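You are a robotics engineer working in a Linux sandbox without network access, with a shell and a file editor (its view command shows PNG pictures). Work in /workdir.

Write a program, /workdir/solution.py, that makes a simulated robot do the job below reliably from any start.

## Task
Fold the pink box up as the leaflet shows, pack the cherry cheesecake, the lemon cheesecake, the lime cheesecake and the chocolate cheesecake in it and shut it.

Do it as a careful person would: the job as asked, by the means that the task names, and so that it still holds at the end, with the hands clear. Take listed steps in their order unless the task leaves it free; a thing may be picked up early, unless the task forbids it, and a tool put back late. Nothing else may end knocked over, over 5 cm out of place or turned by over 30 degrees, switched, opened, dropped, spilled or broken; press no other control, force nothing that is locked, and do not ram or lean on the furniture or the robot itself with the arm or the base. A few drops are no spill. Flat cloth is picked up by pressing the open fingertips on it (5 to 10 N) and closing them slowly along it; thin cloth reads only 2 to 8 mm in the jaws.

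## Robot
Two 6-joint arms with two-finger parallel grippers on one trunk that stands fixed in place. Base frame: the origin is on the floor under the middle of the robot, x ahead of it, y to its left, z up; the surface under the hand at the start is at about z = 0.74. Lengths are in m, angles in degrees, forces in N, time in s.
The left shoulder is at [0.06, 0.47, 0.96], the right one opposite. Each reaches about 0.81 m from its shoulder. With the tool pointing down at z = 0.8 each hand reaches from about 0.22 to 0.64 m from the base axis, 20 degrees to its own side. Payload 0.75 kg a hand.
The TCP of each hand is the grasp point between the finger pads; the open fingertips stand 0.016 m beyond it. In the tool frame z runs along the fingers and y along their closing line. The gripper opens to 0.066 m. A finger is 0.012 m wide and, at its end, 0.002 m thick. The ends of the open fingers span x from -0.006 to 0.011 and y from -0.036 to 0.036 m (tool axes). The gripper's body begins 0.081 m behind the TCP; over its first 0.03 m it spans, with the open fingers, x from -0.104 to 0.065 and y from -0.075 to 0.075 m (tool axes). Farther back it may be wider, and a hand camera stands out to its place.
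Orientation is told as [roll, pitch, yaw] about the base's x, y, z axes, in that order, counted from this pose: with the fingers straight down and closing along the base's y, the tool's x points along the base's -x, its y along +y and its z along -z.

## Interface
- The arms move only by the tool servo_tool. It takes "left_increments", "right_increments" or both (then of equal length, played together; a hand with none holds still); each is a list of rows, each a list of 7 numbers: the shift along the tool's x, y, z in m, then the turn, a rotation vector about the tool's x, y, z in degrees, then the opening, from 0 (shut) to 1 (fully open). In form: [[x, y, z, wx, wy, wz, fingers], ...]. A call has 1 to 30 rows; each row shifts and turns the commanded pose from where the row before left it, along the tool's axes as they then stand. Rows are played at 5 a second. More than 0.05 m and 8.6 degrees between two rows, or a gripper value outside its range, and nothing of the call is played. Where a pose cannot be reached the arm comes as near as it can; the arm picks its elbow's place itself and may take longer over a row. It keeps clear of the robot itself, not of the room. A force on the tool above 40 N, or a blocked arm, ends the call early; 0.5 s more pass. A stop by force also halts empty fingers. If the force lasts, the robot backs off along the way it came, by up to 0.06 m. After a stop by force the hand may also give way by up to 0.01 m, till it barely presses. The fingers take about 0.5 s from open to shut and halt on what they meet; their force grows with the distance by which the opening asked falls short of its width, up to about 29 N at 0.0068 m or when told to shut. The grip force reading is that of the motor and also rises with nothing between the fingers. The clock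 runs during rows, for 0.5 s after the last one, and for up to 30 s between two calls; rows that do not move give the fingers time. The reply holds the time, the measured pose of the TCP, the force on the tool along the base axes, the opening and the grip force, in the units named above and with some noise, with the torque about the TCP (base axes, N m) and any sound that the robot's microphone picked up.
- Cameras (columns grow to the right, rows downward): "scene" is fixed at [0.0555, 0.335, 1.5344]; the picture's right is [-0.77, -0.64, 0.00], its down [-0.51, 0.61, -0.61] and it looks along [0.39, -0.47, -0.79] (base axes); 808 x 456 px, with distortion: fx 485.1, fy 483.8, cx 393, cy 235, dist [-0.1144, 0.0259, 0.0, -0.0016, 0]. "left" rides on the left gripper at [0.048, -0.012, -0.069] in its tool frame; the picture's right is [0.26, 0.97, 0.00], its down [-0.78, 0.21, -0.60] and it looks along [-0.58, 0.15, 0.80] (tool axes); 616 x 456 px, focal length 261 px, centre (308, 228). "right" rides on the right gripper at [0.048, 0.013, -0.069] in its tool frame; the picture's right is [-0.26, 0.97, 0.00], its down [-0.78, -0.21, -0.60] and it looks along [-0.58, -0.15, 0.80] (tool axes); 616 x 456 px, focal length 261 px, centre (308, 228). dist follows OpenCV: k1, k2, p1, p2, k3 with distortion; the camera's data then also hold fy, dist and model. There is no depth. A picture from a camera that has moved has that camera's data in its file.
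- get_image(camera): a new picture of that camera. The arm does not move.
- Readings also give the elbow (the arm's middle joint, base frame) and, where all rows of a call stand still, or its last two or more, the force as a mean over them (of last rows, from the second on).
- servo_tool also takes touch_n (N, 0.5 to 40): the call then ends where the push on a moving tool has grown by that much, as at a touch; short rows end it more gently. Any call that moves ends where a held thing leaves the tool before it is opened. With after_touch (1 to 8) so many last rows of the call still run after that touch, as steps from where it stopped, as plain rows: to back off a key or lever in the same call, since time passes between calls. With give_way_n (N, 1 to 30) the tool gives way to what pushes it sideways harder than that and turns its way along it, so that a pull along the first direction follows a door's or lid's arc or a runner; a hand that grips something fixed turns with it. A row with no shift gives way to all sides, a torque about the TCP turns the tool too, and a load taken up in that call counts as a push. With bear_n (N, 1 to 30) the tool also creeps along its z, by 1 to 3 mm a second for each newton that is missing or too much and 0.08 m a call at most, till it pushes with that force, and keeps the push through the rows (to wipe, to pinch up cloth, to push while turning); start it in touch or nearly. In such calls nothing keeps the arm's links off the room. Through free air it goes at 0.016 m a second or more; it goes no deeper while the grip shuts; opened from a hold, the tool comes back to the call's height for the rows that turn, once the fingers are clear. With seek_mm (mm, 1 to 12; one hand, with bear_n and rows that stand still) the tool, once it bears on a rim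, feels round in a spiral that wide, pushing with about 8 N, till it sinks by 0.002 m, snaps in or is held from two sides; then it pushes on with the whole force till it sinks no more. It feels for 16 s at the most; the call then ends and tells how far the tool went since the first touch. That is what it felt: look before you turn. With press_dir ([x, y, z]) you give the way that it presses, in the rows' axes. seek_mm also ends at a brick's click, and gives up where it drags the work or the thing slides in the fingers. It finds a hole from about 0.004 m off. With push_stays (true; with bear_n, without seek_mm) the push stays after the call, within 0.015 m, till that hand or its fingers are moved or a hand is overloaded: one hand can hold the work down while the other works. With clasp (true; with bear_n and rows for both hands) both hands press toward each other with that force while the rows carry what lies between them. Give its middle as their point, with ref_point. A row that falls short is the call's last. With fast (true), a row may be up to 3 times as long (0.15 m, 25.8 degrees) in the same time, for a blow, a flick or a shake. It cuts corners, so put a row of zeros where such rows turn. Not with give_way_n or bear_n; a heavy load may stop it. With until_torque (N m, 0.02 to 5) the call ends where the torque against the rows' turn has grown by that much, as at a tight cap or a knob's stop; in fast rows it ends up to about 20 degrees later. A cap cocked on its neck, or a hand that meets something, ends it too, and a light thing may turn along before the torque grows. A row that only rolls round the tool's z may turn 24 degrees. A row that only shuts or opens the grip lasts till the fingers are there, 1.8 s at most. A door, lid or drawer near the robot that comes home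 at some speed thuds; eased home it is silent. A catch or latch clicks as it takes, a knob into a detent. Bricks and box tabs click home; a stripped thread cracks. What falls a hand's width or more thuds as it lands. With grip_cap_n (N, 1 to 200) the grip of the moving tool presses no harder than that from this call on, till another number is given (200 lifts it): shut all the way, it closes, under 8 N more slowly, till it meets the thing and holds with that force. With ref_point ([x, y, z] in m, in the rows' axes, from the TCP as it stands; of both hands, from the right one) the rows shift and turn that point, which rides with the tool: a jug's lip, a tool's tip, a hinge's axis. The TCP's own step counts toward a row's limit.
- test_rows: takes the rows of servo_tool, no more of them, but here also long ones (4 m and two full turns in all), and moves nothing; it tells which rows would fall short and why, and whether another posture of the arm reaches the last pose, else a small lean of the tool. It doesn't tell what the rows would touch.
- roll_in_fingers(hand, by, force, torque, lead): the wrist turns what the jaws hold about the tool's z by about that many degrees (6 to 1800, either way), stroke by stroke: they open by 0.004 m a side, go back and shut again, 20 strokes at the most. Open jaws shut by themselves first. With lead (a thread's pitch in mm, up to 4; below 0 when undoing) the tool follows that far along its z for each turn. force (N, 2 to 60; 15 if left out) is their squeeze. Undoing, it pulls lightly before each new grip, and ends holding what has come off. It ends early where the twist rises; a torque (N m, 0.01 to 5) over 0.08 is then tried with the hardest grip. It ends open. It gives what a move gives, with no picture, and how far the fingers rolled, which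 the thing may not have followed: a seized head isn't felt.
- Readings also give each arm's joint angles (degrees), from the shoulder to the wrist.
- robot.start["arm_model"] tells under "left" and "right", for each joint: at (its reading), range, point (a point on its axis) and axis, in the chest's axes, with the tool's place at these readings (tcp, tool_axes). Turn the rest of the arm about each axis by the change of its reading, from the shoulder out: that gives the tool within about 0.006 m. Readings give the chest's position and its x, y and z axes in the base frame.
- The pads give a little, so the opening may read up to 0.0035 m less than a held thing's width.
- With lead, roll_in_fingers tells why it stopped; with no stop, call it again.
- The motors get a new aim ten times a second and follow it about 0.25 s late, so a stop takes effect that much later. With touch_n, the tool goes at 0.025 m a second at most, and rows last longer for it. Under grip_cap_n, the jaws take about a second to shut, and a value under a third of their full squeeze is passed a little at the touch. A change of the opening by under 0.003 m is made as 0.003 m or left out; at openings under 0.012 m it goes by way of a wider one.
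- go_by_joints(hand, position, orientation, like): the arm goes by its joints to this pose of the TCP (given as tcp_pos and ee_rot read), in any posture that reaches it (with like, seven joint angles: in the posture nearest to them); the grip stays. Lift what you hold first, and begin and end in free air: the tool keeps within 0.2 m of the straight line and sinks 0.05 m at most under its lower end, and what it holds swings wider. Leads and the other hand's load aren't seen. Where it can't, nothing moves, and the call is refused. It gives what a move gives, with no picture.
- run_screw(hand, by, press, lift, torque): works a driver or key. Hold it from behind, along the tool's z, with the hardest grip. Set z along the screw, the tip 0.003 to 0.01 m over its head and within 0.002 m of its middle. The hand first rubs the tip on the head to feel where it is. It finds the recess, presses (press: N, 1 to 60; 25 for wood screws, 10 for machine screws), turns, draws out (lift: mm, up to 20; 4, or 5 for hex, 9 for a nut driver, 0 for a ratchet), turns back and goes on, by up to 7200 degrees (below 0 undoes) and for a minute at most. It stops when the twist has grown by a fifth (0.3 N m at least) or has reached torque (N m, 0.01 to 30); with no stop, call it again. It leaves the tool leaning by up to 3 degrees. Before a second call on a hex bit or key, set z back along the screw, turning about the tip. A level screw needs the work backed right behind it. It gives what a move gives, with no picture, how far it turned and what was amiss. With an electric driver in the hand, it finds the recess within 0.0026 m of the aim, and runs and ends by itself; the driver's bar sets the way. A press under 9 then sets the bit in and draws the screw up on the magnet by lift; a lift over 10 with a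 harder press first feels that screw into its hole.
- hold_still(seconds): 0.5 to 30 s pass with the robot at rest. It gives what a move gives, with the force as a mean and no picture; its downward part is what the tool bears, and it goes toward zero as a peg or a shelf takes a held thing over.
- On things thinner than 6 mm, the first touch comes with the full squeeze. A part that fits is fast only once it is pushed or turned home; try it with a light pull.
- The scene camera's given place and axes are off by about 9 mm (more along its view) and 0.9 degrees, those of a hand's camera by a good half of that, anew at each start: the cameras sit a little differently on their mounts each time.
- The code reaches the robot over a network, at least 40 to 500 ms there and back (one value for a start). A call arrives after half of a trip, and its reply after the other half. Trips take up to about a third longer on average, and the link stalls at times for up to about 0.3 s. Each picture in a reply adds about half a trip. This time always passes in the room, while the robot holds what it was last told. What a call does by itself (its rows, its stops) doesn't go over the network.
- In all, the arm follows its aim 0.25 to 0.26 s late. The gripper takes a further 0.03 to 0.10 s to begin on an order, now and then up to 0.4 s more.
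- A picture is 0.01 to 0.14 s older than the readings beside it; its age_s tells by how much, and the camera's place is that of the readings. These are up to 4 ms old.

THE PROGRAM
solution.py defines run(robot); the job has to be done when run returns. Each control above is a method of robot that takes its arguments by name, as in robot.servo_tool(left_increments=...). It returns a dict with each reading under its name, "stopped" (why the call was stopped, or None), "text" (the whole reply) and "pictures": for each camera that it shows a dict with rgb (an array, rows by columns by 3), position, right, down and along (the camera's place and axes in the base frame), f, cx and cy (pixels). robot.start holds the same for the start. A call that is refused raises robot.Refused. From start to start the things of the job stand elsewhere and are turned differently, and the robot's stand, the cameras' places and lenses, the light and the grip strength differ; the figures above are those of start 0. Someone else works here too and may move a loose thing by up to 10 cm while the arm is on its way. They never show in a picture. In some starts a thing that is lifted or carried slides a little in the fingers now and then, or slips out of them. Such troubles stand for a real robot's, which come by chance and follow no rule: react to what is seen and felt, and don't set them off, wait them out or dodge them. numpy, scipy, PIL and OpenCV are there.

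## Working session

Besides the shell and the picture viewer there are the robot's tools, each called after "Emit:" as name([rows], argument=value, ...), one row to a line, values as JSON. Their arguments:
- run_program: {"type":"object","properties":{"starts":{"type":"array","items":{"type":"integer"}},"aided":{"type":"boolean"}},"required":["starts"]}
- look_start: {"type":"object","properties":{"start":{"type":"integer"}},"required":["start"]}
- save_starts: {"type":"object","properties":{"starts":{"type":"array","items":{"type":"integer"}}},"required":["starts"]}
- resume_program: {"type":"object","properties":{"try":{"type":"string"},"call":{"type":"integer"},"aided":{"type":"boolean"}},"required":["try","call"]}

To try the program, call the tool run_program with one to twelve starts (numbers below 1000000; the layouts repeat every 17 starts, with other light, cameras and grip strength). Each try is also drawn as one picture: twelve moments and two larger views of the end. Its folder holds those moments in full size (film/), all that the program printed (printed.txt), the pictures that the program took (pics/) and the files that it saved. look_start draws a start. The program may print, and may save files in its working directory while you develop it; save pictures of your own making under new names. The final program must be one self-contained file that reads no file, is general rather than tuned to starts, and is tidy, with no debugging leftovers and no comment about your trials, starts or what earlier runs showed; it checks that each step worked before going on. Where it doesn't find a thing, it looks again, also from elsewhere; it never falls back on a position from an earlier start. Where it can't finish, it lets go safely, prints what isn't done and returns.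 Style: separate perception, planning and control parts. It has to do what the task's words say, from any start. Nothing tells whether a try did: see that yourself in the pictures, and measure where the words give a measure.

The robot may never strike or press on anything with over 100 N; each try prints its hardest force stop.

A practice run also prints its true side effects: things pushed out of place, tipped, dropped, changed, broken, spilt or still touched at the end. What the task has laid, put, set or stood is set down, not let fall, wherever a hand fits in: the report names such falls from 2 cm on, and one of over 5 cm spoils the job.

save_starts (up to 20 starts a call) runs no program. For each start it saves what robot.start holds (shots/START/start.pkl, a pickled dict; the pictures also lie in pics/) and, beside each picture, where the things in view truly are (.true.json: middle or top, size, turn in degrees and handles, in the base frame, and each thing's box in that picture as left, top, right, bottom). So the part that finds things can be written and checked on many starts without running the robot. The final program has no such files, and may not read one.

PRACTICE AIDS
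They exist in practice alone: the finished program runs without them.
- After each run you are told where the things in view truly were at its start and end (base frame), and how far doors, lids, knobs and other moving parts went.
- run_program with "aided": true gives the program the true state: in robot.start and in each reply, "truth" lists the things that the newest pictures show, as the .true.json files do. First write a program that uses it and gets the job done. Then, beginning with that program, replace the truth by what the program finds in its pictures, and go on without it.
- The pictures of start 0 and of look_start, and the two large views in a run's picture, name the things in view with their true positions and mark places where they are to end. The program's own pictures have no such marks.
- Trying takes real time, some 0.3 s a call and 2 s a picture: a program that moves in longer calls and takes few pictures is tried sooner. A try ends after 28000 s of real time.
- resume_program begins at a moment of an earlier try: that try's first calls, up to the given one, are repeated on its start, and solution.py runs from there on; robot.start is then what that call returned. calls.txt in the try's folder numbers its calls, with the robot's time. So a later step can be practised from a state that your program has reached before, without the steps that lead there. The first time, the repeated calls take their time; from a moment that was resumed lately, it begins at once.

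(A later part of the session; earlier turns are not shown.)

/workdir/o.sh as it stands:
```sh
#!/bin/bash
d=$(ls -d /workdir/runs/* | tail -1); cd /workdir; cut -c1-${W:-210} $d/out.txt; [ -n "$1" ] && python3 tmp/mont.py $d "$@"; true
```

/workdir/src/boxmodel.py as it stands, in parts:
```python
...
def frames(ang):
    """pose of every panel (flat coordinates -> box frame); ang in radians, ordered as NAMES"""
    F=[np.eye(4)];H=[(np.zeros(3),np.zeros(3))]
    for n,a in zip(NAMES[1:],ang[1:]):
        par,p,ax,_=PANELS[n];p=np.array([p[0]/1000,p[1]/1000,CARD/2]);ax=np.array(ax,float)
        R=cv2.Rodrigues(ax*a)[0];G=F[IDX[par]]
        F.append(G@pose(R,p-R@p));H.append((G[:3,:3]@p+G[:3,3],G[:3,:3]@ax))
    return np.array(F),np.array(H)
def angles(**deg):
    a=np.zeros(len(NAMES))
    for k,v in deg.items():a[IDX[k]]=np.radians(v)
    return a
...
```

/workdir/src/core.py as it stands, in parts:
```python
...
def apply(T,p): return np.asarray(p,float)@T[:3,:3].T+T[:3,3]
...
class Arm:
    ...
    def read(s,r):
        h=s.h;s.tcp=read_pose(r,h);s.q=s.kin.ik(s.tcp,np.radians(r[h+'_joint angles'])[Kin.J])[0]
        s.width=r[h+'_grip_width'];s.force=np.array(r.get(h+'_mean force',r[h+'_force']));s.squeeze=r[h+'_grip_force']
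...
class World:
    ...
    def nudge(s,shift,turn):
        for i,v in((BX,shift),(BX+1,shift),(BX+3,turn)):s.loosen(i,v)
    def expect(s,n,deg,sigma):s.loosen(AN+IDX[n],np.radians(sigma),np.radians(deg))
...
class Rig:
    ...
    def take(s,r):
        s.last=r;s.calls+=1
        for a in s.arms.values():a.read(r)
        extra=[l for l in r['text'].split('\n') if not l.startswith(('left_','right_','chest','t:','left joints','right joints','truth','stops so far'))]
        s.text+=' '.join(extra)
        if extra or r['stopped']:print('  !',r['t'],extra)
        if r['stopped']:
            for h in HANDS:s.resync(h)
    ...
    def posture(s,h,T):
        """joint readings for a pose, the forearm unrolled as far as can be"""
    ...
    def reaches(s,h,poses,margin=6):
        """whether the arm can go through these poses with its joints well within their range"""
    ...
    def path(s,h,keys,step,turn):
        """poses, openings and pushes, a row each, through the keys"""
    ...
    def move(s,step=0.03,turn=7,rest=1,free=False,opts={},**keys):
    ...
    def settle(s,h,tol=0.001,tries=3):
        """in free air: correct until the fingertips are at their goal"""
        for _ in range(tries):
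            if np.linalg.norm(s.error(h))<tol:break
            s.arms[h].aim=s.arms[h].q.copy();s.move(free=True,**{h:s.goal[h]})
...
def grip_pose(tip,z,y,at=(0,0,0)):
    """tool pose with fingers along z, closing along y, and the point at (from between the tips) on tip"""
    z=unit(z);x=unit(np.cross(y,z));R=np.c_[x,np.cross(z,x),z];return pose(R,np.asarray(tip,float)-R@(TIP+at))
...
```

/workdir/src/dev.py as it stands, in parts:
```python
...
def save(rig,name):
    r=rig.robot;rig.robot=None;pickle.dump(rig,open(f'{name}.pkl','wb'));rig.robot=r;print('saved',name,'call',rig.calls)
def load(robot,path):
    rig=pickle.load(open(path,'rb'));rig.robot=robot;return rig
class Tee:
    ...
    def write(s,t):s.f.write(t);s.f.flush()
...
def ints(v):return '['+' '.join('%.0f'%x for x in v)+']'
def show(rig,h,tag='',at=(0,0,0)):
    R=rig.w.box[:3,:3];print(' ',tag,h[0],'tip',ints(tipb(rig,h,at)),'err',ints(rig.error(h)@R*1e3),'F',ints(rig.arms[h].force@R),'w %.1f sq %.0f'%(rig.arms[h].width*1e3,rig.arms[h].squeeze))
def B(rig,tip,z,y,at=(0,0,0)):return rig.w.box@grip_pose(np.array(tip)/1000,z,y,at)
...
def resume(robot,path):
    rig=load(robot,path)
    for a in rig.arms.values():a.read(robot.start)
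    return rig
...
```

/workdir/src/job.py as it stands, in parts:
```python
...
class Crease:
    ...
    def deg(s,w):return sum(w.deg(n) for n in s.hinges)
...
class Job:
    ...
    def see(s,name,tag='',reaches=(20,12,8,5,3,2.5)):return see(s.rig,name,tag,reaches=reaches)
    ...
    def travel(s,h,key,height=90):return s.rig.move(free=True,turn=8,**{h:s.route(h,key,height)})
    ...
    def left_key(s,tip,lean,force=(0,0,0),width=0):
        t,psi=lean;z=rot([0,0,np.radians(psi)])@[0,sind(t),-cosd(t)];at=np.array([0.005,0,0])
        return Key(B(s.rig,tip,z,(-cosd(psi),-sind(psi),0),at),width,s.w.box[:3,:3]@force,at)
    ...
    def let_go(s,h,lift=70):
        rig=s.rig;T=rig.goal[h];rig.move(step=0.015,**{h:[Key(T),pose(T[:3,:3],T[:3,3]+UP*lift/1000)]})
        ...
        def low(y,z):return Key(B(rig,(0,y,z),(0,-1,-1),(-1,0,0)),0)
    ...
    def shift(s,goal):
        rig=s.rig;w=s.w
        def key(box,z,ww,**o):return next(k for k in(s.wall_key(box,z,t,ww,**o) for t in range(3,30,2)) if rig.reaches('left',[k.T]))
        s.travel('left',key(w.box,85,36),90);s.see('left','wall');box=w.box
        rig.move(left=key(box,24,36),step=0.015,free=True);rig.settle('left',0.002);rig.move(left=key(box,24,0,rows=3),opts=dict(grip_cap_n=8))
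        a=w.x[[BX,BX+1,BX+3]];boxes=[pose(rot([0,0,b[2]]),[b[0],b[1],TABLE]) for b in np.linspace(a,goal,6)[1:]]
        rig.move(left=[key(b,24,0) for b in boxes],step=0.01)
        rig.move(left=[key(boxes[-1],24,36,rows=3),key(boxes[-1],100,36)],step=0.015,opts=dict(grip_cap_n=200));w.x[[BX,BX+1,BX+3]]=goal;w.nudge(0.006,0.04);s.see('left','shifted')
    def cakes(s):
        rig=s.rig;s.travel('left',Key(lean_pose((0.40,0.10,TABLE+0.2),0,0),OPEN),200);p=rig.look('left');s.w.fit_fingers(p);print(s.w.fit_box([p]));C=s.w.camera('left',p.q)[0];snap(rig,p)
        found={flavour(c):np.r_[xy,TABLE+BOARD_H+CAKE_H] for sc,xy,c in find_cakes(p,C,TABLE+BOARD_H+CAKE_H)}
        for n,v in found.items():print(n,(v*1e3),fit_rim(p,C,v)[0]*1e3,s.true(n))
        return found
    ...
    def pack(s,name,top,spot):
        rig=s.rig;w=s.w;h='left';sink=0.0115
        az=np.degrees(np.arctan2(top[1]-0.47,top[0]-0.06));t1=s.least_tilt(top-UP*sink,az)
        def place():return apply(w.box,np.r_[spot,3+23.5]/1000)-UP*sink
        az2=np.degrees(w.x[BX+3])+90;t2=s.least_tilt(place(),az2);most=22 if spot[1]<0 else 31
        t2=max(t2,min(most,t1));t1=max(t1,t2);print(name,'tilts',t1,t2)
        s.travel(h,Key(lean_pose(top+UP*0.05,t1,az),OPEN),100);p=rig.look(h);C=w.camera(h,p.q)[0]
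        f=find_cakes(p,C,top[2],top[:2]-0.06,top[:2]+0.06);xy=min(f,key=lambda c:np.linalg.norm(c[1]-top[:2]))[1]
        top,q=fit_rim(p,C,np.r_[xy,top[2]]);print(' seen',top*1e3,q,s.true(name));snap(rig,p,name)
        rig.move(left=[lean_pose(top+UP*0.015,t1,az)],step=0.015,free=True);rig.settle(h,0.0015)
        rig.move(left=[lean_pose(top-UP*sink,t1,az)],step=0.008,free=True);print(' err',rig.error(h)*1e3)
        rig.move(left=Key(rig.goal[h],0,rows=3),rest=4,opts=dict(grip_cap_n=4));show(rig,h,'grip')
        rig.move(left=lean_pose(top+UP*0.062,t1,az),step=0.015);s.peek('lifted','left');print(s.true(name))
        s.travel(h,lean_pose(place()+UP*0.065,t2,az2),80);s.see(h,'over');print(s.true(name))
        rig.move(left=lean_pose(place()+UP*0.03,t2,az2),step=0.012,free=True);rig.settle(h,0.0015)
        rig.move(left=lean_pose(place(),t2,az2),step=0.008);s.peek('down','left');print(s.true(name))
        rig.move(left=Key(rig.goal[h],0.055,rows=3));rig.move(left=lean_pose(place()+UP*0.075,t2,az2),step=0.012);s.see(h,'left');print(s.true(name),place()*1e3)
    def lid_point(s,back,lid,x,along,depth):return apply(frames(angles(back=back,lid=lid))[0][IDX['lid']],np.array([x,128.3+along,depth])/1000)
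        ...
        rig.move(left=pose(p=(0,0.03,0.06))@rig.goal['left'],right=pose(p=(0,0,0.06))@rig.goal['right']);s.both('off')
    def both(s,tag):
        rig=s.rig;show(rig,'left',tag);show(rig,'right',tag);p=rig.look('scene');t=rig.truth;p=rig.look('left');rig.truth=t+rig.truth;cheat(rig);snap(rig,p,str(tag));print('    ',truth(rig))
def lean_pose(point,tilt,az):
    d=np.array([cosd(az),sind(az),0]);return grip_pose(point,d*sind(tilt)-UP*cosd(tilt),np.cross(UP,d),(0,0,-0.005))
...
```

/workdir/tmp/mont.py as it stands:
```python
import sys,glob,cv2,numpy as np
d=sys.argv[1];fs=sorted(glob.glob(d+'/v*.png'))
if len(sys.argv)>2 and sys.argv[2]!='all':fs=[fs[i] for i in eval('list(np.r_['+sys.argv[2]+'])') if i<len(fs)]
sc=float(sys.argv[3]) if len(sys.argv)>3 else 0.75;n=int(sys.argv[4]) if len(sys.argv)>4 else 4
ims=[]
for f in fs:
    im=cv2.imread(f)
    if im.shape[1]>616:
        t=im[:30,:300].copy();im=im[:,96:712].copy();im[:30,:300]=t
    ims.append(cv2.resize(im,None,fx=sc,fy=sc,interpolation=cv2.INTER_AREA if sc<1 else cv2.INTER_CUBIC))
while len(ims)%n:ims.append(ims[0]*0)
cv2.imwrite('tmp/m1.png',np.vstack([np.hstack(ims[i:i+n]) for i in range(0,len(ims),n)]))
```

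```bash
cd /workdir; cat runs/037_start4/solution.py; python3 - <<'E'
s=open('src/job.py').read()
s=s.replace("rig.move(left=Key(rig.goal[h],0,rows=3),rest=4,opts=dict(grip_cap_n=4))","rig.move(left=Key(rig.goal[h],0,rows=3),rest=8,opts=dict(grip_cap_n=4))")
s=s.replace("np.r_[spot,3+23.5]","np.r_[spot,3+21]")
s=s.replace("    def both(s,tag):","""    def push_key(s,box,back,lid,along=122,depth=0,lean=45):
        at=np.array([0.005 if back+lid<90+lean else -0.005,0,0])*0
        return Key(box@grip_pose(s.lid_point(back,lid,0,along,depth),(0,-sind(lean),-cosd(lean)),(-1,0,0),at),OPEN)
    def flap_key(s,box,lid,flap,d=18,off=0,lean=45):
        p=apply(frames(angles(back=88,lid=lid,flap=flap))[0][IDX['flap']],np.array([0,276.2+d,-off])/1000)
        return s.left_key(p*1000,(lean,0),width=OPEN) if 0 else Key(box@grip_pose(p,(0,sind(lean),-cosd(lean)),(-1,0,0),(-0.005,0,0)),OPEN)
    def swing_lid(s):
        rig=s.rig;w=s.w
        s.travel('right',Key(B(rig,(0,300,240),(0,-.6,-1),(-1,0,0)),OPEN),240);s.see('right','lid');box=w.box;b0,l0=w.deg('back'),w.deg('lid')
        end=s.lid_point(b0,l0,0,148,0);low=lambda d:Key(box@grip_pose(end+d,(0,-1,-1),(-1,0,0)),OPEN)
        rig.move(right=[low([0,.06,.1]),low([0,.05,-.05]),low([0,-.015,-.05])],free=True)
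        rig.move(right=[s.push_key(box,b,l0,128,-12*(90-b)/60) for b in np.linspace(b0,90,9)]+[s.push_key(box,90,25)],step=0.015);s.both('25')
        for L in((32,40),(45,50),(56,62)):
            rig.move(right=[s.push_key(box,90,l,depth=-2) for l in L],step=0.01);s.both(L[-1])
    def tuck(s):
        rig=s.rig;w=s.w;L,P=w.deg('lid')+w.deg('back')-88,w.deg('flap')
        s.travel('left',s.flap_key(w.box,L,P,off=50),200);s.see('left','flap');box=w.box
        rig.move(left=s.flap_key(box,L,P,off=8),step=0.015,free=True);rig.settle('left',0.002);rig.move(left=s.flap_key(box,L,P+5),step=0.005);s.both('touch')
        back=lambda y,z:Key(box@grip_pose(np.array([0,y,z])/1000,(0,-1,-1),(-1,0,0),(-0.005,0,0)),OPEN)
        rig.move(right=[s.push_key(box,90,L,depth=-25),back(100,90),back(92,36)],free=True);rig.settle('right',0.002);rig.move(right=back(81,36),step=0.005);s.both('backed')
        rig.move(left=[s.flap_key(box,L,p) for p in(75,90)]+[s.flap_key(box,66,110)],step=0.005);s.both('bent')
        rig.move(left=[s.flap_key(box,l,110) for l in(70,74,78)],step=0.005);s.both('in')
        rig.move(left=[s.flap_key(box,78,100,off=5),s.flap_key(box,72,90,off=25)],step=0.005);s.both('off')
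    def both(s,tag):""")
open('src/job.py','w').write(s)
E
cat > solution.py <<'E'
import sys;sys.path.insert(0,'/workdir/src')
from job import *
def run(robot):
    rig=resume(robot,'/workdir/runs/040_start4/flap.pkl');w=rig.w;j=Job(rig);h='left'
    j.let_go('left',90);j.shift(np.array([0.335,-0.10,np.pi]));found=j.cakes()
    for n,spot in zip(('cherry','lemon','lime','chocolate'),((-30,33),(30,33),(-30,-24),(30,-24))):j.pack(n,found[n],spot)
    j.travel('left',Key(lean_pose((0.335,0.04,TABLE+0.17),30,-90),OPEN),120);save(rig,'packed')
    j.swing_lid();save(rig,'swung');j.tuck();save(rig,'tucked')
E
python3 - <<'E'
import sys;sys.path.insert(0,'/workdir/src')
from job import *
rig=load(None,'runs/037_start4/packed.pkl');w=rig.w;j=Job(rig);box=w.box
for L,P in((62,55),(66,110),(78,110)):
    k=j.flap_key(box,L,P);print(rig.reaches('left',[k.T]),ints(np.degrees(rig.posture('left',k.T))),(box[:3,:3].T@k.T[:3,0]).round(2))
for k in(j.push_key(box,90,62),Key(box@grip_pose(np.array([0,81,36])/1000,(0,-1,-1),(-1,0,0),(-0.005,0,0)),OPEN)):print(rig.reaches('right',[k.T]),ints(np.degrees(rig.posture('right',k.T))),(box[:3,:3].T@k.T[:3,0]).round(2))
E
```

```text
import sys;sys.path.insert(0,'/workdir/src')
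from job import *
def run(robot):
    rig=resume(robot,'/workdir/runs/036_start4/flap.pkl');w=rig.w;j=Job(rig);h='left'
    j.let_go('left',85);j.shift(np.array([0.335,-0.10,np.pi]));save(rig,'shifted')
    c=j.cakes()
    for n,spot in zip(('cherry','lemon','lime','chocolate'),((-30,33),(30,33),(-30,-24),(30,-24))):j.pack(n,c[n],spot)
    save(rig,'packed')
True [53 31 95 59 30 -83] [ 0.  -0.7 -0.7]
True [53 35 93 62 29 -86] [ 0.  -0.7 -0.7]
True [53 38 95 70 27 -96] [ 0.  -0.7 -0.7]
True [43 21 116 73 31 70] [ 0.  -0.7  0.7]
True [28 26 130 88 37 37] [ 0.  -0.7  0.7]
```

```bash
cd /workdir; sed -i 's|(0,-1,-1),(-1,0,0),(-0.005,0,0)),OPEN)|(0,-1,-1),(-1,0,0),(0.005,0,0)),OPEN)|' src/job.py; grep -c "(0.005,0,0)),OPEN)" src/job.py
```

```text
1
```

Emit:
resume_program(try="040_start4", call=330, aided=true)

```text
start 4: the program crashed; ended at 779 s after 61 calls; force stops 0; side effects: none; picture: runs/041_start4/film.png
truly, at the start (base frame, m): pink box middle [0.416, -0.178, 0.741], turned -168.0 degrees; cherry cheesecake middle [0.618, 0.057, 0.762], turned 82.0 degrees; pink box inside top [0.417, -0.18, 0.743], turned -168.0 degrees; lemon cheesecake middle [0.539, 0.069, 0.762], turned 132.0 degrees; lime cheesecake middle [0.459, 0.08, 0.762], turned -178.0 degrees; chocolate cheesecake middle [0.38, 0.091, 0.762], turned -128.0 degrees; pink box right side middle [0.313, -0.2, 0.741], turned to -0.0 degrees (shut 90.0, open 0.0); pink box inner wall middle [0.383, -0.022, 0.741], turned to 0.0 degrees (shut 90.0, open 0.0); pink box right back ear middle [0.334, -0.301, 0.741], turned to 0.0 degrees (shut 90.0, open 0.0); cake board middle [0.499, 0.074, 0.745], turned 82.0 degrees; pink box back wall middle [0.438, -0.279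, 0.741], turned to -0.0 degrees (shut 90.0, open 0.0); pink box wall top middle [0.389, -0.049, 0.741], turned to -0.0 degrees (shut 90.0, open 0.0); pink box right front ear middle [0.291, -0.097, 0.741], turned to -0.0 degrees (shut 90.0, open 0.0); pink box front wall middle [0.395, -0.076, 0.741], turned to -0.0 degrees (shut 90.0, open 0.0); pink box left side middle [0.52, -0.156, 0.741], turned to -0.0 degrees (shut 90.0, open 0.0); pink box right lid wing middle [0.365, -0.399, 0.741], turned to 0.0 degrees (shut 90.0, open 0.0)
truly, at the end (base frame, m): pink box middle [0.338, -0.099, 0.741], turned -179.0 degrees; cherry cheesecake middle [0.37, -0.132, 0.755], turned 29.0 degrees; pink box inside top [0.338, -0.101, 0.743], turned -179.0 degrees; lemon cheesecake middle [0.307, -0.134, 0.755], turned 83.0 degrees; lime cheesecake middle [0.366, -0.08, 0.755], turned 137.0 degrees; chocolate cheesecake middle [0.38, 0.091, 0.762], turned -128.0 degrees; pink box wall top middle [0.337, -0.023, 0.791], turned to 74.9 degrees (shut 90.0, open 0.0); pink box inner wall middle [0.337, -0.027, 0.768], turned to 104.0 degrees (shut 90.0, open 0.0); pink box left side middle [0.42, -0.098, 0.766], turned to 88.5 degrees (shut 90.0, open 0.0); pink box front wall middle [0.337, -0.02, 0.766], turned to 89.6 degrees (shut 90.0, open 0.0); pink box left back ear middle [0.393, -0.175, 0.767], turned to 88.8 degrees (shut 90.0, open 0.0); pink box right side middle [0.256, -0.1, 0.766], turned to 88.4 degrees (shut 90.0, open 0.0); pink box right back ear middle [0.284, -0.175, 0.767], turned to 89.8 degrees (shut 90.0, open 0.0); pink box back wall middle [0.339, -0.202, 0.749], turned to 16.5 degrees (shut 90.0, open 0.0); pink box lid flap middle [0.34, -0.361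, 0.84], turned to 54.8 degrees (shut 90.0, open 0.0); pink box left lid wing middle [0.415, -0.286, 0.806], turned to 93.7 degrees (shut 90.0, open 0.0)
truly, parts that move: pink box right side turns from 90 (shut) to 0 (open) degrees: -0 at the start, -0 to 88.8 on the way, 88.4 at the end; pink box inner wall turns from 90 (shut) to 0 (open) degrees: 0 at the start, 0 to 104.2 on the way, 104 at the end; pink box right back ear turns from 90 (shut) to 0 (open) degrees: 0 at the start, 0 to 89.9 on the way, 89.8 at the end; pink box back wall turns from 90 (shut) to 0 (open) degrees: -0 at the start, -0 to 37 on the way, 16.5 at the end; pink box wall top turns from 90 (shut) to 0 (open) degrees: -0 at the start, -0 to 76.3 on the way, 74.9 at the end; pink box right front ear turns from 90 (shut) to 0 (open) degrees: -0 at the start, -0 to -0 on the way, -0 at the end; pink box front wall turns from 90 (shut) to 0 (open) degrees: -0 at the start, -0 to 89.7 on the way, 89.6 at the end; pink box left side turns from 90 (shut) to 0 (open) degrees: -0 at the start, -0 to 88.8 on the way, 88.5 at the end
Traceback (most recent call last):
  File "solution.py", line 6, in run
    for n,spot in zip(('cherry','lemon','lime','chocolate'),((-30,33),(30,33),(-30,-24),(30,-24))):j.pack(n,found[n],spot)
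                                                                                                            ~~~~~^^^
KeyError: 'chocolate'
```

```bash
cd /workdir; ./o.sh -10:0 0.75 4 | sed -n '/saved packed/,$p'
```

```text
(no output)
```

View /workdir/tmp/m1.png

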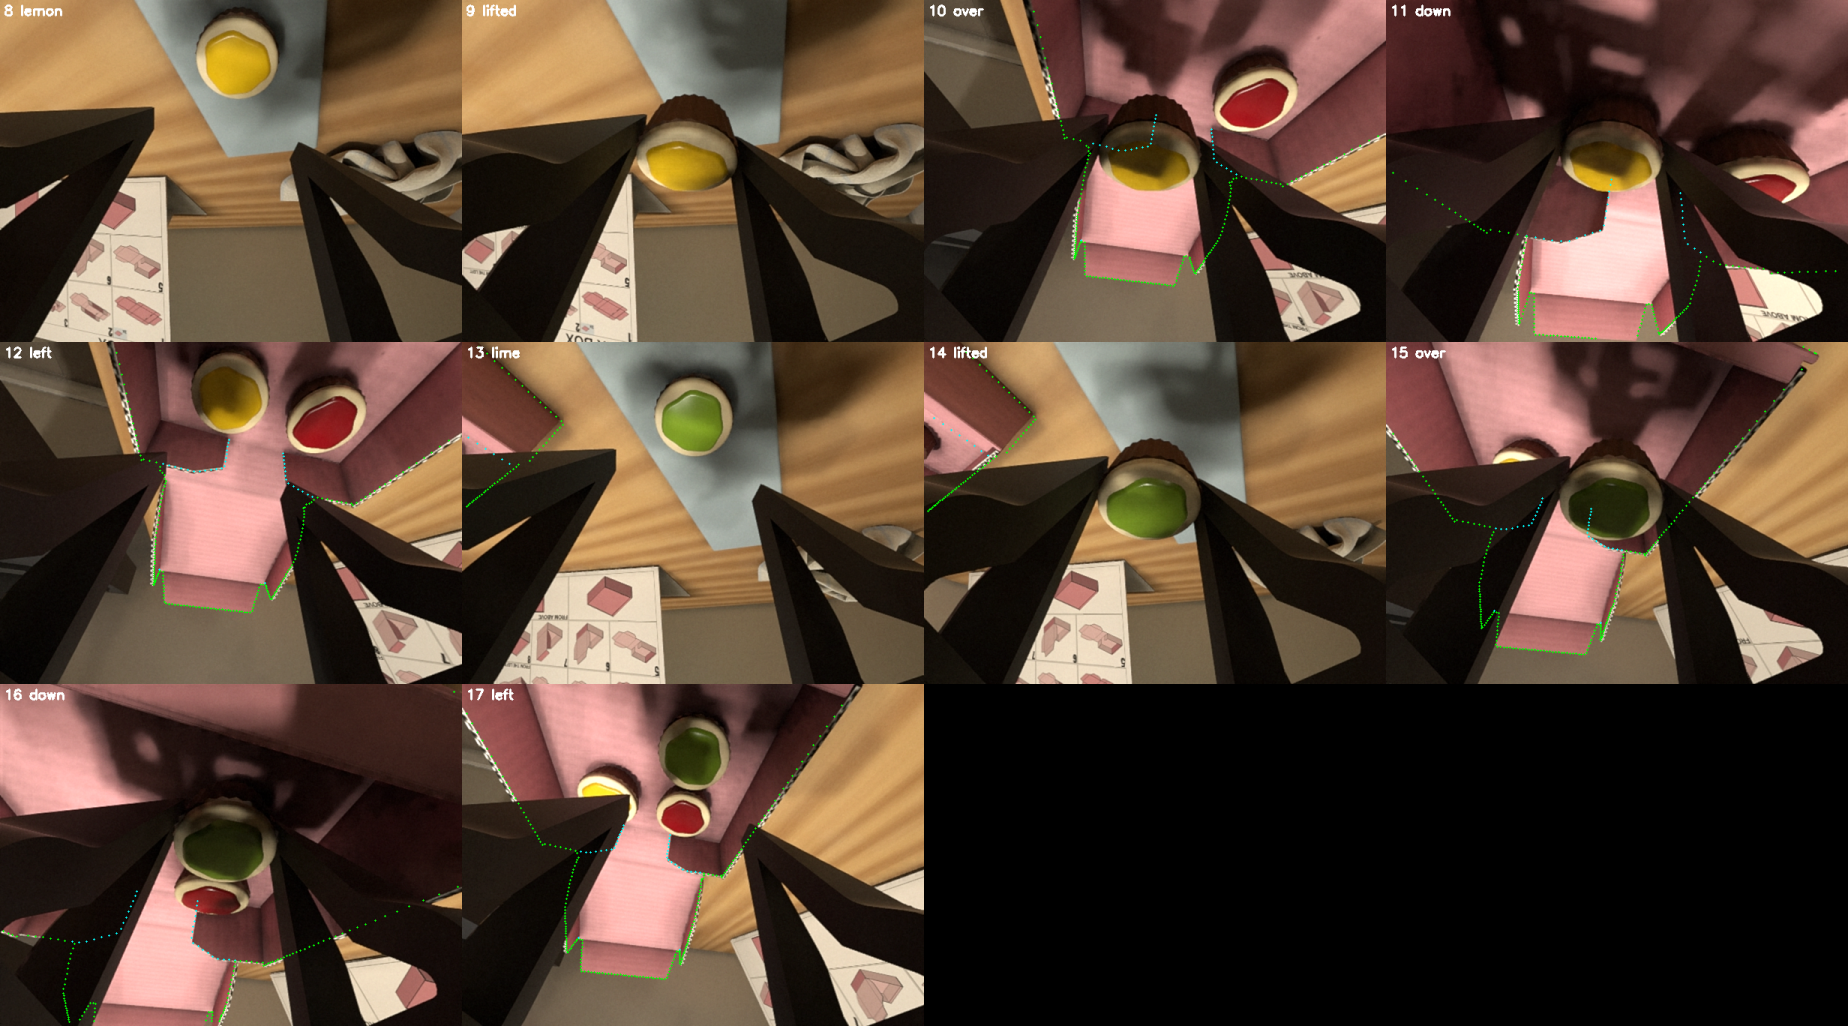

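```bash
cd /workdir; head -12 runs/041_start4/out.txt | cut -c1-200; ./o.sh 0:3 0.75 3 >/dev/null; tail -3 runs/041_start4/calls.txt
```

```text
0 wall l 8/10 E(368 -119 184) sR89 sL89 bR89 bL89 fR90 fL90 wR96 wL97 F90 T76 I103 B19 L11 P55 | T(373 -118 184) sR89 sL89 bR90 bL89 F90 T76 I103 B18 P55
1 shifted l 8/10 E(335 -101 180) sR89 sL89 bR89 bL89 fR90 fL90 wR96 wL97 F90 T75 I104 B17 L11 P55 | T(339 -100 181) sR89 sL89 bR90 bL89 F90 T75 I104 B17 P55
(42, 45)
lemon [534.   66.  773.5] [532.5  66.3 774.9] [(array([539.,  69., 762.]), 0)]
lime [456.   78.  773.5] [454.7  78.1 774.1] [(array([459.,  80., 762.]), 0)]
cherry [614.   54.  773.5] [609.4  54.8 776.4] [(array([618.,  57., 762.]), 0)]
cherry tilts 36 36
 seen [613.1  53.4 774.7] 0.8166666666666667 [(array([618.,  57., 762.]), 0)]
 err [ 0.2 -3.   3. ]
  grip l tip [-282 -149 22] err [-1 4 3] F [2 -1 2] w 42.6 sq 2
  lifted l tip [-280 -150 93] err [1 3 1] F [-2 1 -4] w 41.7 sq 3
     T(339 -100 181) sL89 bL89 wR92 wL94 F90 T75 B17 L10 P55
389 776.7 s servo_tool
390 778.9 s servo_tool
391 778.9 s get_image
```

View /workdir/tmp/m1.png

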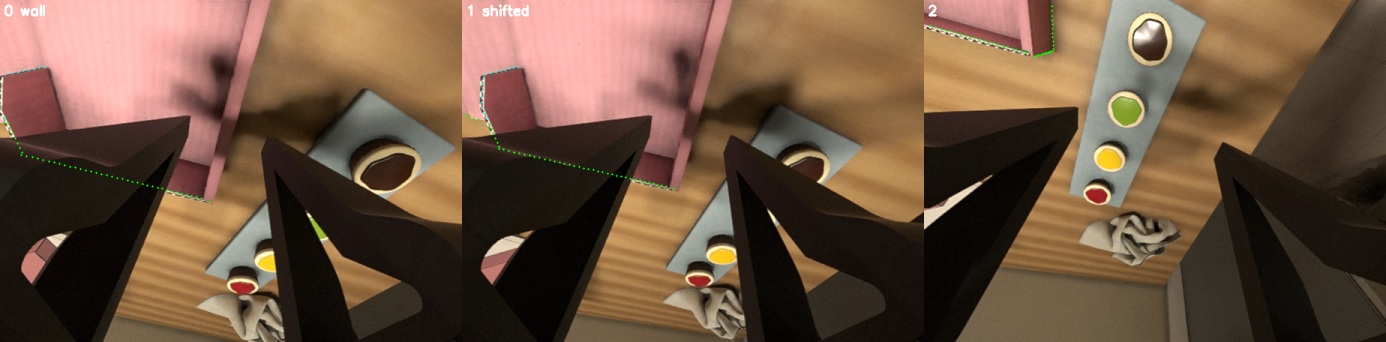

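```bash
cd /workdir; sed -i "s|found=j.cakes()|found=j.cakes();found['chocolate']=2*found['lime']-found['lemon']|" solution.py; cat solution.py
```

```text
import sys;sys.path.insert(0,'/workdir/src')
from job import *
def run(robot):
    rig=resume(robot,'/workdir/runs/040_start4/flap.pkl');w=rig.w;j=Job(rig);h='left'
    j.let_go('left',90);j.shift(np.array([0.335,-0.10,np.pi]));found=j.cakes();found['chocolate']=2*found['lime']-found['lemon']
    for n,spot in zip(('cherry','lemon','lime','chocolate'),((-30,33),(30,33),(-30,-24),(30,-24))):j.pack(n,found[n],spot)
    j.travel('left',Key(lean_pose((0.335,0.04,TABLE+0.17),30,-90),OPEN),120);save(rig,'packed')
    j.swing_lid();save(rig,'swung');j.tuck();save(rig,'tucked')
```

Emit:
resume_program(try="040_start4", call=330, aided=true)

```text
start 4: the program ran to its end; ended at 848 s after 121 calls; force stops 0; side effects: cake box back is still touched; picture: runs/042_start4/film.png
truly, at the start (base frame, m): pink box middle [0.416, -0.178, 0.741], turned -168.0 degrees; cherry cheesecake middle [0.618, 0.057, 0.762], turned 82.0 degrees; pink box inside top [0.417, -0.18, 0.743], turned -168.0 degrees; lemon cheesecake middle [0.539, 0.069, 0.762], turned 132.0 degrees; lime cheesecake middle [0.459, 0.08, 0.762], turned -178.0 degrees; chocolate cheesecake middle [0.38, 0.091, 0.762], turned -128.0 degrees; pink box right side middle [0.313, -0.2, 0.741], turned to -0.0 degrees (shut 90.0, open 0.0); pink box inner wall middle [0.383, -0.022, 0.741], turned to 0.0 degrees (shut 90.0, open 0.0); pink box right back ear middle [0.334, -0.301, 0.741], turned to 0.0 degrees (shut 90.0, open 0.0); cake board middle [0.499, 0.074, 0.745], turned 82.0 degrees; pink box back wall middle [0.438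, -0.279, 0.741], turned to -0.0 degrees (shut 90.0, open 0.0); pink box wall top middle [0.389, -0.049, 0.741], turned to -0.0 degrees (shut 90.0, open 0.0); pink box right front ear middle [0.291, -0.097, 0.741], turned to -0.0 degrees (shut 90.0, open 0.0); pink box front wall middle [0.395, -0.076, 0.741], turned to -0.0 degrees (shut 90.0, open 0.0); pink box left side middle [0.52, -0.156, 0.741], turned to -0.0 degrees (shut 90.0, open 0.0); pink box right lid wing middle [0.365, -0.399, 0.741], turned to 0.0 degrees (shut 90.0, open 0.0)
truly, at the end (base frame, m): pink box middle [0.341, -0.077, 0.741], turned -179.0 degrees; cherry cheesecake middle [0.373, -0.113, 0.755], turned 28.0 degrees; pink box inside top [0.341, -0.079, 0.743], turned -179.0 degrees; lemon cheesecake middle [0.309, -0.113, 0.755], turned 79.0 degrees; lime cheesecake middle [0.37, -0.06, 0.755], turned 137.0 degrees; chocolate cheesecake middle [0.309, -0.059, 0.755], turned -168.0 degrees; pink box back wall middle [0.343, -0.167, 0.764], turned to 63.8 degrees (shut 90.0, open 0.0); pink box wall top middle [0.339, -0.001, 0.791], turned to 74.9 degrees (shut 90.0, open 0.0); pink box right back ear middle [0.288, -0.154, 0.767], turned to 89.0 degrees (shut 90.0, open 0.0); pink box left back ear middle [0.397, -0.152, 0.767], turned to 88.9 degrees (shut 90.0, open 0.0); pink box inner wall middle [0.339, -0.005, 0.768], turned to 104.0 degrees (shut 90.0, open 0.0); pink box front wall middle [0.339, 0.002, 0.766], turned to 89.6 degrees (shut 90.0, open 0.0); pink box lid middle [0.342, -0.161, 0.858], turned to 39.4 degrees (shut 90.0, open 0.0); pink box right lid wing middle [0.266, -0.143, 0.856], turned to 91.7 degrees (shut 90.0, open 0.0); pink box left lid wing middle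 [0.418, -0.14, 0.856], turned to 93.5 degrees (shut 90.0, open 0.0); pink box right side middle [0.258, -0.079, 0.766], turned to 88.4 degrees (shut 90.0, open 0.0)
truly, parts that move: pink box right side turns from 90 (shut) to 0 (open) degrees: -0 at the start, -0 to 88.6 on the way, 88.4 at the end; pink box inner wall turns from 90 (shut) to 0 (open) degrees: 0 at the start, 0 to 104 on the way, 104 at the end; pink box right back ear turns from 90 (shut) to 0 (open) degrees: 0 at the start, 0 to 90 on the way, 89 at the end; pink box back wall turns from 90 (shut) to 0 (open) degrees: -0 at the start, -0 to 90.5 on the way, 63.8 at the end; pink box wall top turns from 90 (shut) to 0 (open) degrees: -0 at the start, -0 to 76.2 on the way, 74.9 at the end; pink box right front ear turns from 90 (shut) to 0 (open) degrees: -0 at the start, -0 to -0 on the way, -0 at the end; pink box front wall turns from 90 (shut) to 0 (open) degrees: -0 at the start, -0 to 89.7 on the way, 89.6 at the end; pink box left side turns from 90 (shut) to 0 (open) degrees: -0 at the start, -0 to 88.6 on the way, 88.5 at the end
```

```bash
cd /workdir; ./o.sh -10:0 0.75 4 | sed -n '/saved packed/,$p'
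```

```text
saved packed call 414
23 lid r 117/120 E(337 -100 180) sR89 sL89 bR89 bL89 fR90 fL90 wR93 wL94 F90 T75 I104 B17 L10 P55 | T(338 -96 181) sR88 sL88 wR92 wL94 F90 T75 I104 L9 P55
  25 l tip [0 -143 168] err [-0 -6 2] F [-2 3 0] w 65.9 sq 0
  25 r tip [3 29 162] err [3 1 -0] F [3 4 0] w 66.0 sq 0
     T(338 -96 181) sR88 bR90 bL90 wR92 wL94 F90 T75 B90 L25 P55
  40 l tip [0 -143 168] err [-0 -6 3] F [-2 2 -1] w 65.9 sq 0
  40 r tip [3 3 146] err [3 -0 -0] F [3 4 2] w 66.0 sq 0
     T(338 -95 181) sR88 sL88 bR90 bL90 wR92 wL94 T75 B90 L38 P55
  50 l tip [0 -143 168] err [-0 -6 3] F [-1 3 -1] w 65.9 sq 0
  50 r tip [3 -13 133] err [3 -1 1] F [3 4 2] w 66.0 sq 0
     T(338 -93 181) sR88 sL88 wR92 wL94 F90 T75 I104 B90 L47 P55
  62 l tip [0 -143 169] err [-0 -6 3] F [-2 2 -0] w 65.9 sq 0
  62 r tip [2 -28 112] err [2 -1 0] F [4 4 4] w 66.0 sq 0
     T(338 -93 181) sR88 sL88 bR90 wR92 wL94 F90 T75 I104 B90 L60 P55
saved swung call 429
28 flap l 22/34 E(337 -100 180) sR89 sL89 bR90 bL90 fR90 fL90 wR93 wL94 F90 T75 I104 B91 L60 P55 | T(338 -93 181) sR88 sL88 bR90 wR92 wL94 F90 T75 I104 B90 L61 P55
  touch l tip [-1 -68 111] err [-1 0 0] F [3 -5 2] w 65.8 sq 0
  touch r tip [1 -29 112] err [1 -2 1] F [2 2 2] w 66.0 sq 0
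     T(338 -94 181) sR88 sL88 bR90 wR92 wL94 F90 T75 I104 B85 L69 P64
  backed l tip [-1 -67 112] err [-1 2 1] F [1 -4 3] w 65.8 sq 0
  backed r tip [-2 84 33] err [-2 -1 1] F [3 6 2] w 66.0 sq 0
     T(339 -94 180) sL88 bR90 wR92 wL94 F90 T75 I104 B86 L67 P70
  bent l tip [-2 -60 94] err [-2 -1 -0] F [3 -4 1] w 65.9 sq 0
  bent r tip [-2 83 33] err [-2 -2 0] F [3 2 2] w 66.0 sq 0
  cheat pose
     T(341 -78 181) sR88 sL88 bR89 bL89 wR92 wL94 F90 T75 I104 B64 L39
  in l tip [2 -48 61] err [-1 -3 -4] F [-0 1 1] w 65.9 sq 0
  in r tip [3 104 33] err [-2 -3 1] F [1 2 2] w 66.0 sq 0
     T(341 -77 181) sR88 sL88 bR89 bL89 wR92 wL94 F90 T75 I104 B64 L39
  off l tip [4 -75 88] err [1 -4 -2] F [-3 5 -3] w 65.9 sq 0
  off r tip [3 103 33] err [-2 -3 1] F [1 2 1] w 66.0 sq 0
     T(341 -77 181) sR88 sL88 bR89 bL89 wR92 wL94 F90 T75 I104 B64 L39
saved tucked call 451
```

View /workdir/tmp/m1.png

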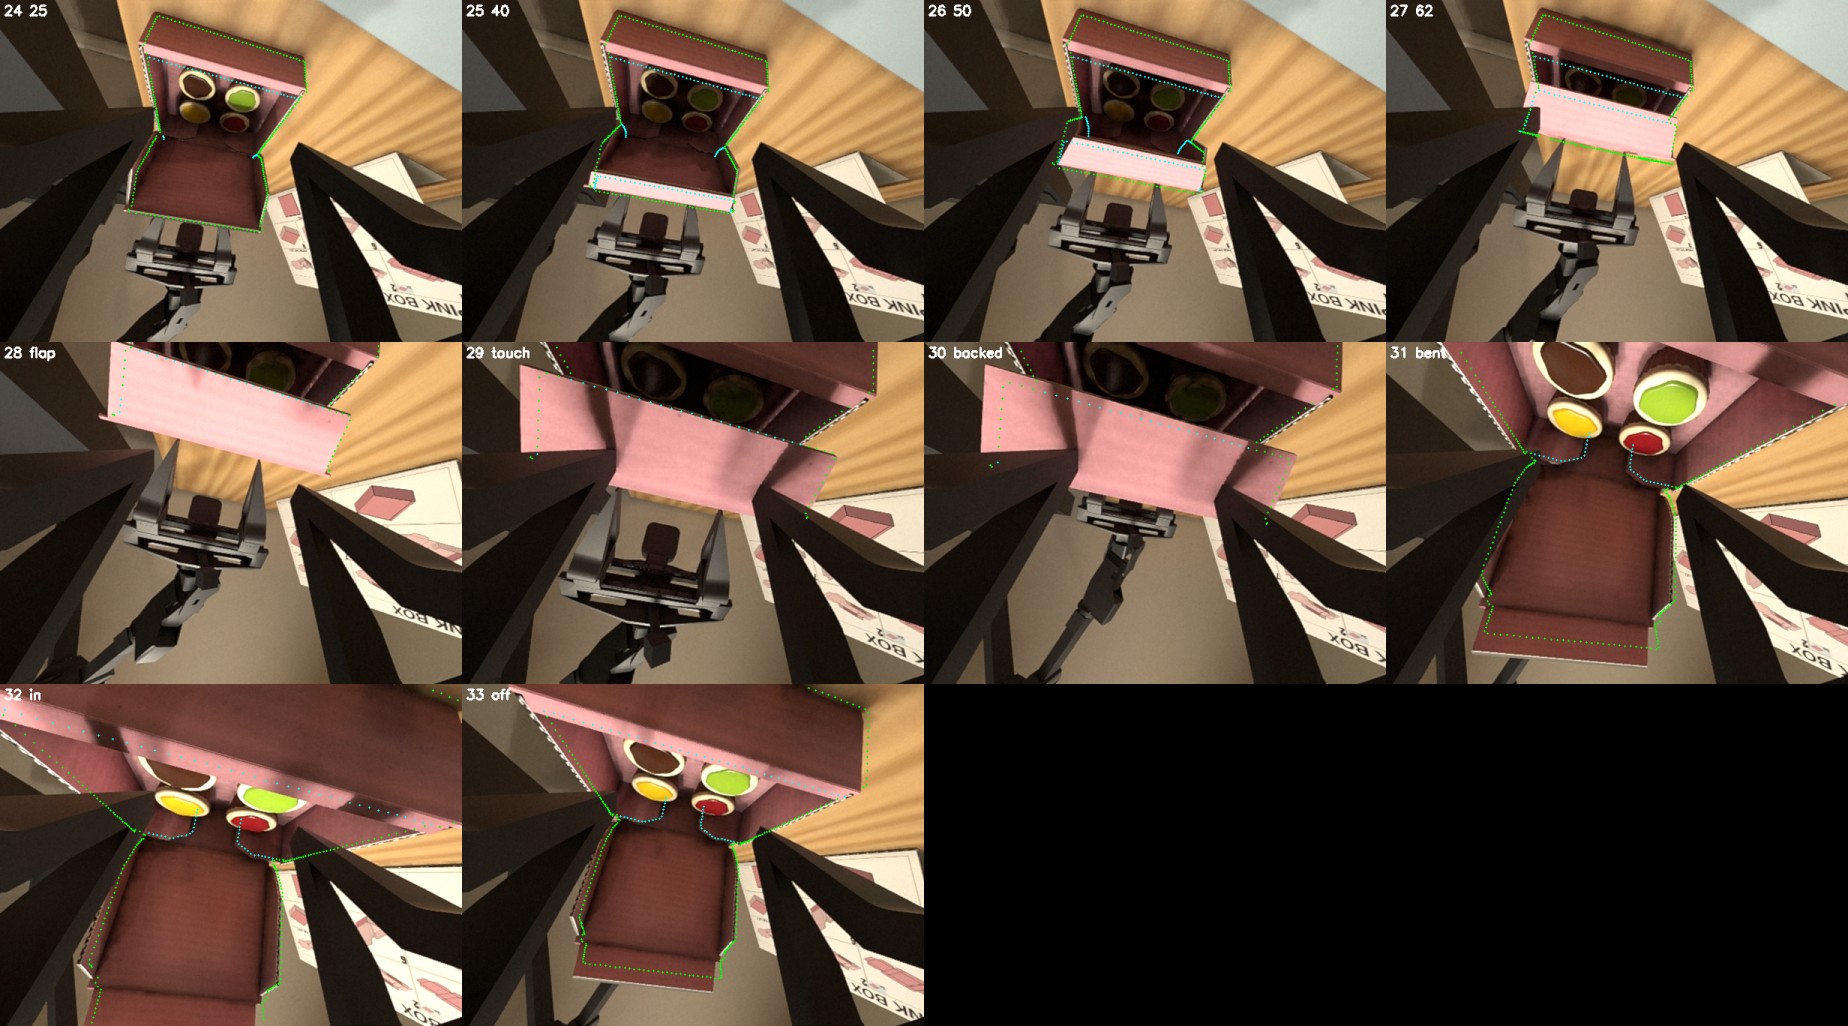

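```bash
cd /workdir; python3 - <<'E'
s=open('src/job.py').read()
a=s.index("    def push_key(");b=s.index("    def both(s,tag):")
s=s[:a]+"""    def push_key(s,box,back,lid,along=122,depth=0,force=0):
        lean=float(np.interp(back+lid,(130,165),(45,20)));n=np.array([0,sind(back+lid),-cosd(back+lid)]);x=np.array([0,-cosd(lean),sind(lean)])
        at=np.array([-0.005*np.clip(4*n@x,-1,1),0,0])
        return Key(box@grip_pose(s.lid_point(back,lid,0,along,depth),(0,-sind(lean),-cosd(lean)),(-1,0,0),at),OPEN,-force*box[:3,:3]@n,at)
    def guide_key(s,box,y,z,force=0,lean=50):
        at=np.array([-0.005,0,0]);return Key(box@grip_pose(np.array([0,y,z])/1000,(0,sind(lean),-cosd(lean)),(-1,0,0),at),OPEN,box[:3,:3]@[0,force,0],at)
    def swing_lid(s):
        rig=s.rig;w=s.w
        s.travel('right',Key(B(rig,(0,300,240),(0,-.6,-1),(-1,0,0)),OPEN),240);s.see('right','lid');s.see('left');box=w.box;b0,l0=w.deg('back'),w.deg('lid')
        end=s.lid_point(b0,l0,0,148,0);low=lambda d:Key(box@grip_pose(end+d,(0,-1,-1),(-1,0,0)),OPEN)
        rig.move(right=[low([0,.06,.1]),low([0,.05,-.05]),low([0,-.015,-.05])],free=True)
        rig.move(right=[s.push_key(box,b,l0,128,-12*(90-b)/60) for b in np.linspace(b0,90,9)],step=0.015)
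        rig.move(right=[s.push_key(box,90,l,np.interp(l,(10,67),(128,62)),0,l/22) for l in np.linspace(18,67,8)],step=0.01)
        w.expect('back',89,2);w.expect('lid',67,4);w.nudge(0.005,0.02);s.see('left','swung');show(rig,'right')
    def tuck(s):
        rig=s.rig;w=s.w;box=w.box;g=lambda *a:s.guide_key(box,*a);k=lambda l,f:s.push_key(box,89,l,62,0,f)
        rig.move(left=g(-110,95),free=True);s.see('left','flap');box=w.box
        rig.move(left=g(-92,86),right=k(68,3),step=0.015,free=True);rig.settle('left',0.002)
        rig.move(left=[g(-75,82,1),g(-59,80,3)],step=0.005);s.both('bent')
        rig.move(left=[g(np.interp(l,(68,79),(-59,-66)),np.interp(l,(68,79),(80,64)),3) for l in(71,74,77,79)],right=[k(l,3.5) for l in(71,74,77,79)]);s.both('in')
        rig.move(left=[g(-76,68),g(-110,100)],step=0.008);s.both('off')
        rig.move(right=[k(84,5),k(88,8),k(90,14)],step=0.003,rest=5);s.both('shut')
        rig.move(right=[s.push_key(box,89,85,62,-25),s.push_key(box,89,90,138,-40)],step=0.006);s.both('free')
        rig.move(right=[s.push_key(box,89,90,138,-5,2),s.push_key(box,89,90,138,0,15)],step=0.004,rest=15);s.both('pressed')
        rig.move(right=[s.push_key(box,89,90,138,-60)],step=0.008,rest=15);s.both('free')
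        rig.take(rig.robot.hold_still(seconds=20));s.both('later')
"""+s[b:]
open('src/job.py','w').write(s)
E
cat > solution.py <<'E'
import sys;sys.path.insert(0,'/workdir/src')
from job import *
def run(robot):
    rig=resume(robot,'/workdir/runs/042_start4/packed.pkl');w=rig.w;j=Job(rig);h='left'
    j.swing_lid();save(rig,'swung');j.tuck();save(rig,'tucked')
E
```

```text
(no output)
```

Emit:
resume_program(try="042_start4", call=414, aided=true)

```text
start 4: the program ran to its end; ended at 881 s after 37 calls; force stops 0; side effects: cake box flap is still touched; picture: runs/043_start4/film.png
truly, at the start (base frame, m): pink box middle [0.416, -0.178, 0.741], turned -168.0 degrees; cherry cheesecake middle [0.618, 0.057, 0.762], turned 82.0 degrees; pink box inside top [0.417, -0.18, 0.743], turned -168.0 degrees; lemon cheesecake middle [0.539, 0.069, 0.762], turned 132.0 degrees; lime cheesecake middle [0.459, 0.08, 0.762], turned -178.0 degrees; chocolate cheesecake middle [0.38, 0.091, 0.762], turned -128.0 degrees; pink box right side middle [0.313, -0.2, 0.741], turned to -0.0 degrees (shut 90.0, open 0.0); pink box inner wall middle [0.383, -0.022, 0.741], turned to 0.0 degrees (shut 90.0, open 0.0); pink box right back ear middle [0.334, -0.301, 0.741], turned to 0.0 degrees (shut 90.0, open 0.0); cake board middle [0.499, 0.074, 0.745], turned 82.0 degrees; pink box back wall middle [0.438, -0.279, 0.741], turned to -0.0 degrees (shut 90.0, open 0.0); pink box wall top middle [0.389, -0.049, 0.741], turned to -0.0 degrees (shut 90.0, open 0.0); pink box right front ear middle [0.291, -0.097, 0.741], turned to -0.0 degrees (shut 90.0, open 0.0); pink box front wall middle [0.395, -0.076, 0.741], turned to -0.0 degrees (shut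 90.0, open 0.0); pink box left side middle [0.52, -0.156, 0.741], turned to -0.0 degrees (shut 90.0, open 0.0); pink box right lid wing middle [0.365, -0.399, 0.741], turned to 0.0 degrees (shut 90.0, open 0.0)
truly, at the end (base frame, m): pink box middle [0.334, -0.089, 0.741], turned -178.0 degrees; cherry cheesecake middle [0.367, -0.127, 0.755], turned 30.0 degrees; lemon cheesecake middle [0.303, -0.128, 0.755], turned 82.0 degrees; lime cheesecake middle [0.363, -0.073, 0.755], turned 136.0 degrees; chocolate cheesecake middle [0.302, -0.071, 0.755], turned -168.0 degrees; pink box lid flap middle [0.332, -0.023, 0.865], turned to -3.9 degrees (shut 90.0, open 0.0); pink box wall top middle [0.332, -0.013, 0.791], turned to 74.8 degrees (shut 90.0, open 0.0); pink box lid middle [0.335, -0.107, 0.823], turned to 69.7 degrees (shut 90.0, open 0.0); pink box front wall middle [0.332, -0.01, 0.766], turned to 89.6 degrees (shut 90.0, open 0.0); pink box inner wall middle [0.332, -0.017, 0.768], turned to 104.0 degrees (shut 90.0, open 0.0); pink box left lid wing middle [0.41, -0.093, 0.807], turned to 92.9 degrees (shut 90.0, open 0.0); pink box right lid wing middle [0.258, -0.098, 0.807], turned to 91.3 degrees (shut 90.0, open 0.0); pink box left side middle [0.416, -0.087, 0.766], turned to 89.3 degrees (shut 90.0, open 0.0); pink box right side middle [0.252, -0.092, 0.766], turned to 89.3 degrees (shut 90.0, open 0.0); pink box back wall middle [0.336, -0.171, 0.766], turned to 84.4 degrees (shut 90.0, open 0.0); pink box left back ear middle [0.39, -0.164, 0.766], turned to 89.2 degrees (shut 90.0, open 0.0)
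truly, parts that move: pink box right side turns from 90 (shut) to 0 (open) degrees: -0 at the start, -0 to 89.3 on the way, 89.3 at the end; pink box inner wall turns from 90 (shut) to 0 (open) degrees: 0 at the start, 0 to 104 on the way, 104 at the end; pink box right back ear turns from 90 (shut) to 0 (open) degrees: 0 at the start, 0 to 91.6 on the way, 89.2 at the end; pink box back wall turns from 90 (shut) to 0 (open) degrees: -0 at the start, -0 to 90.6 on the way, 84.4 at the end; pink box wall top turns from 90 (shut) to 0 (open) degrees: -0 at the start, -0 to 76.2 on the way, 74.8 at the end; pink box right front ear turns from 90 (shut) to 0 (open) degrees: -0 at the start, -0 to -0 on the way, -0 at the end; pink box front wall turns from 90 (shut) to 0 (open) degrees: -0 at the start, -0 to 89.7 on the way, 89.6 at the end; pink box left side turns from 90 (shut) to 0 (open) degrees: -0 at the start, -0 to 89.4 on the way, 89.3 at the end
```

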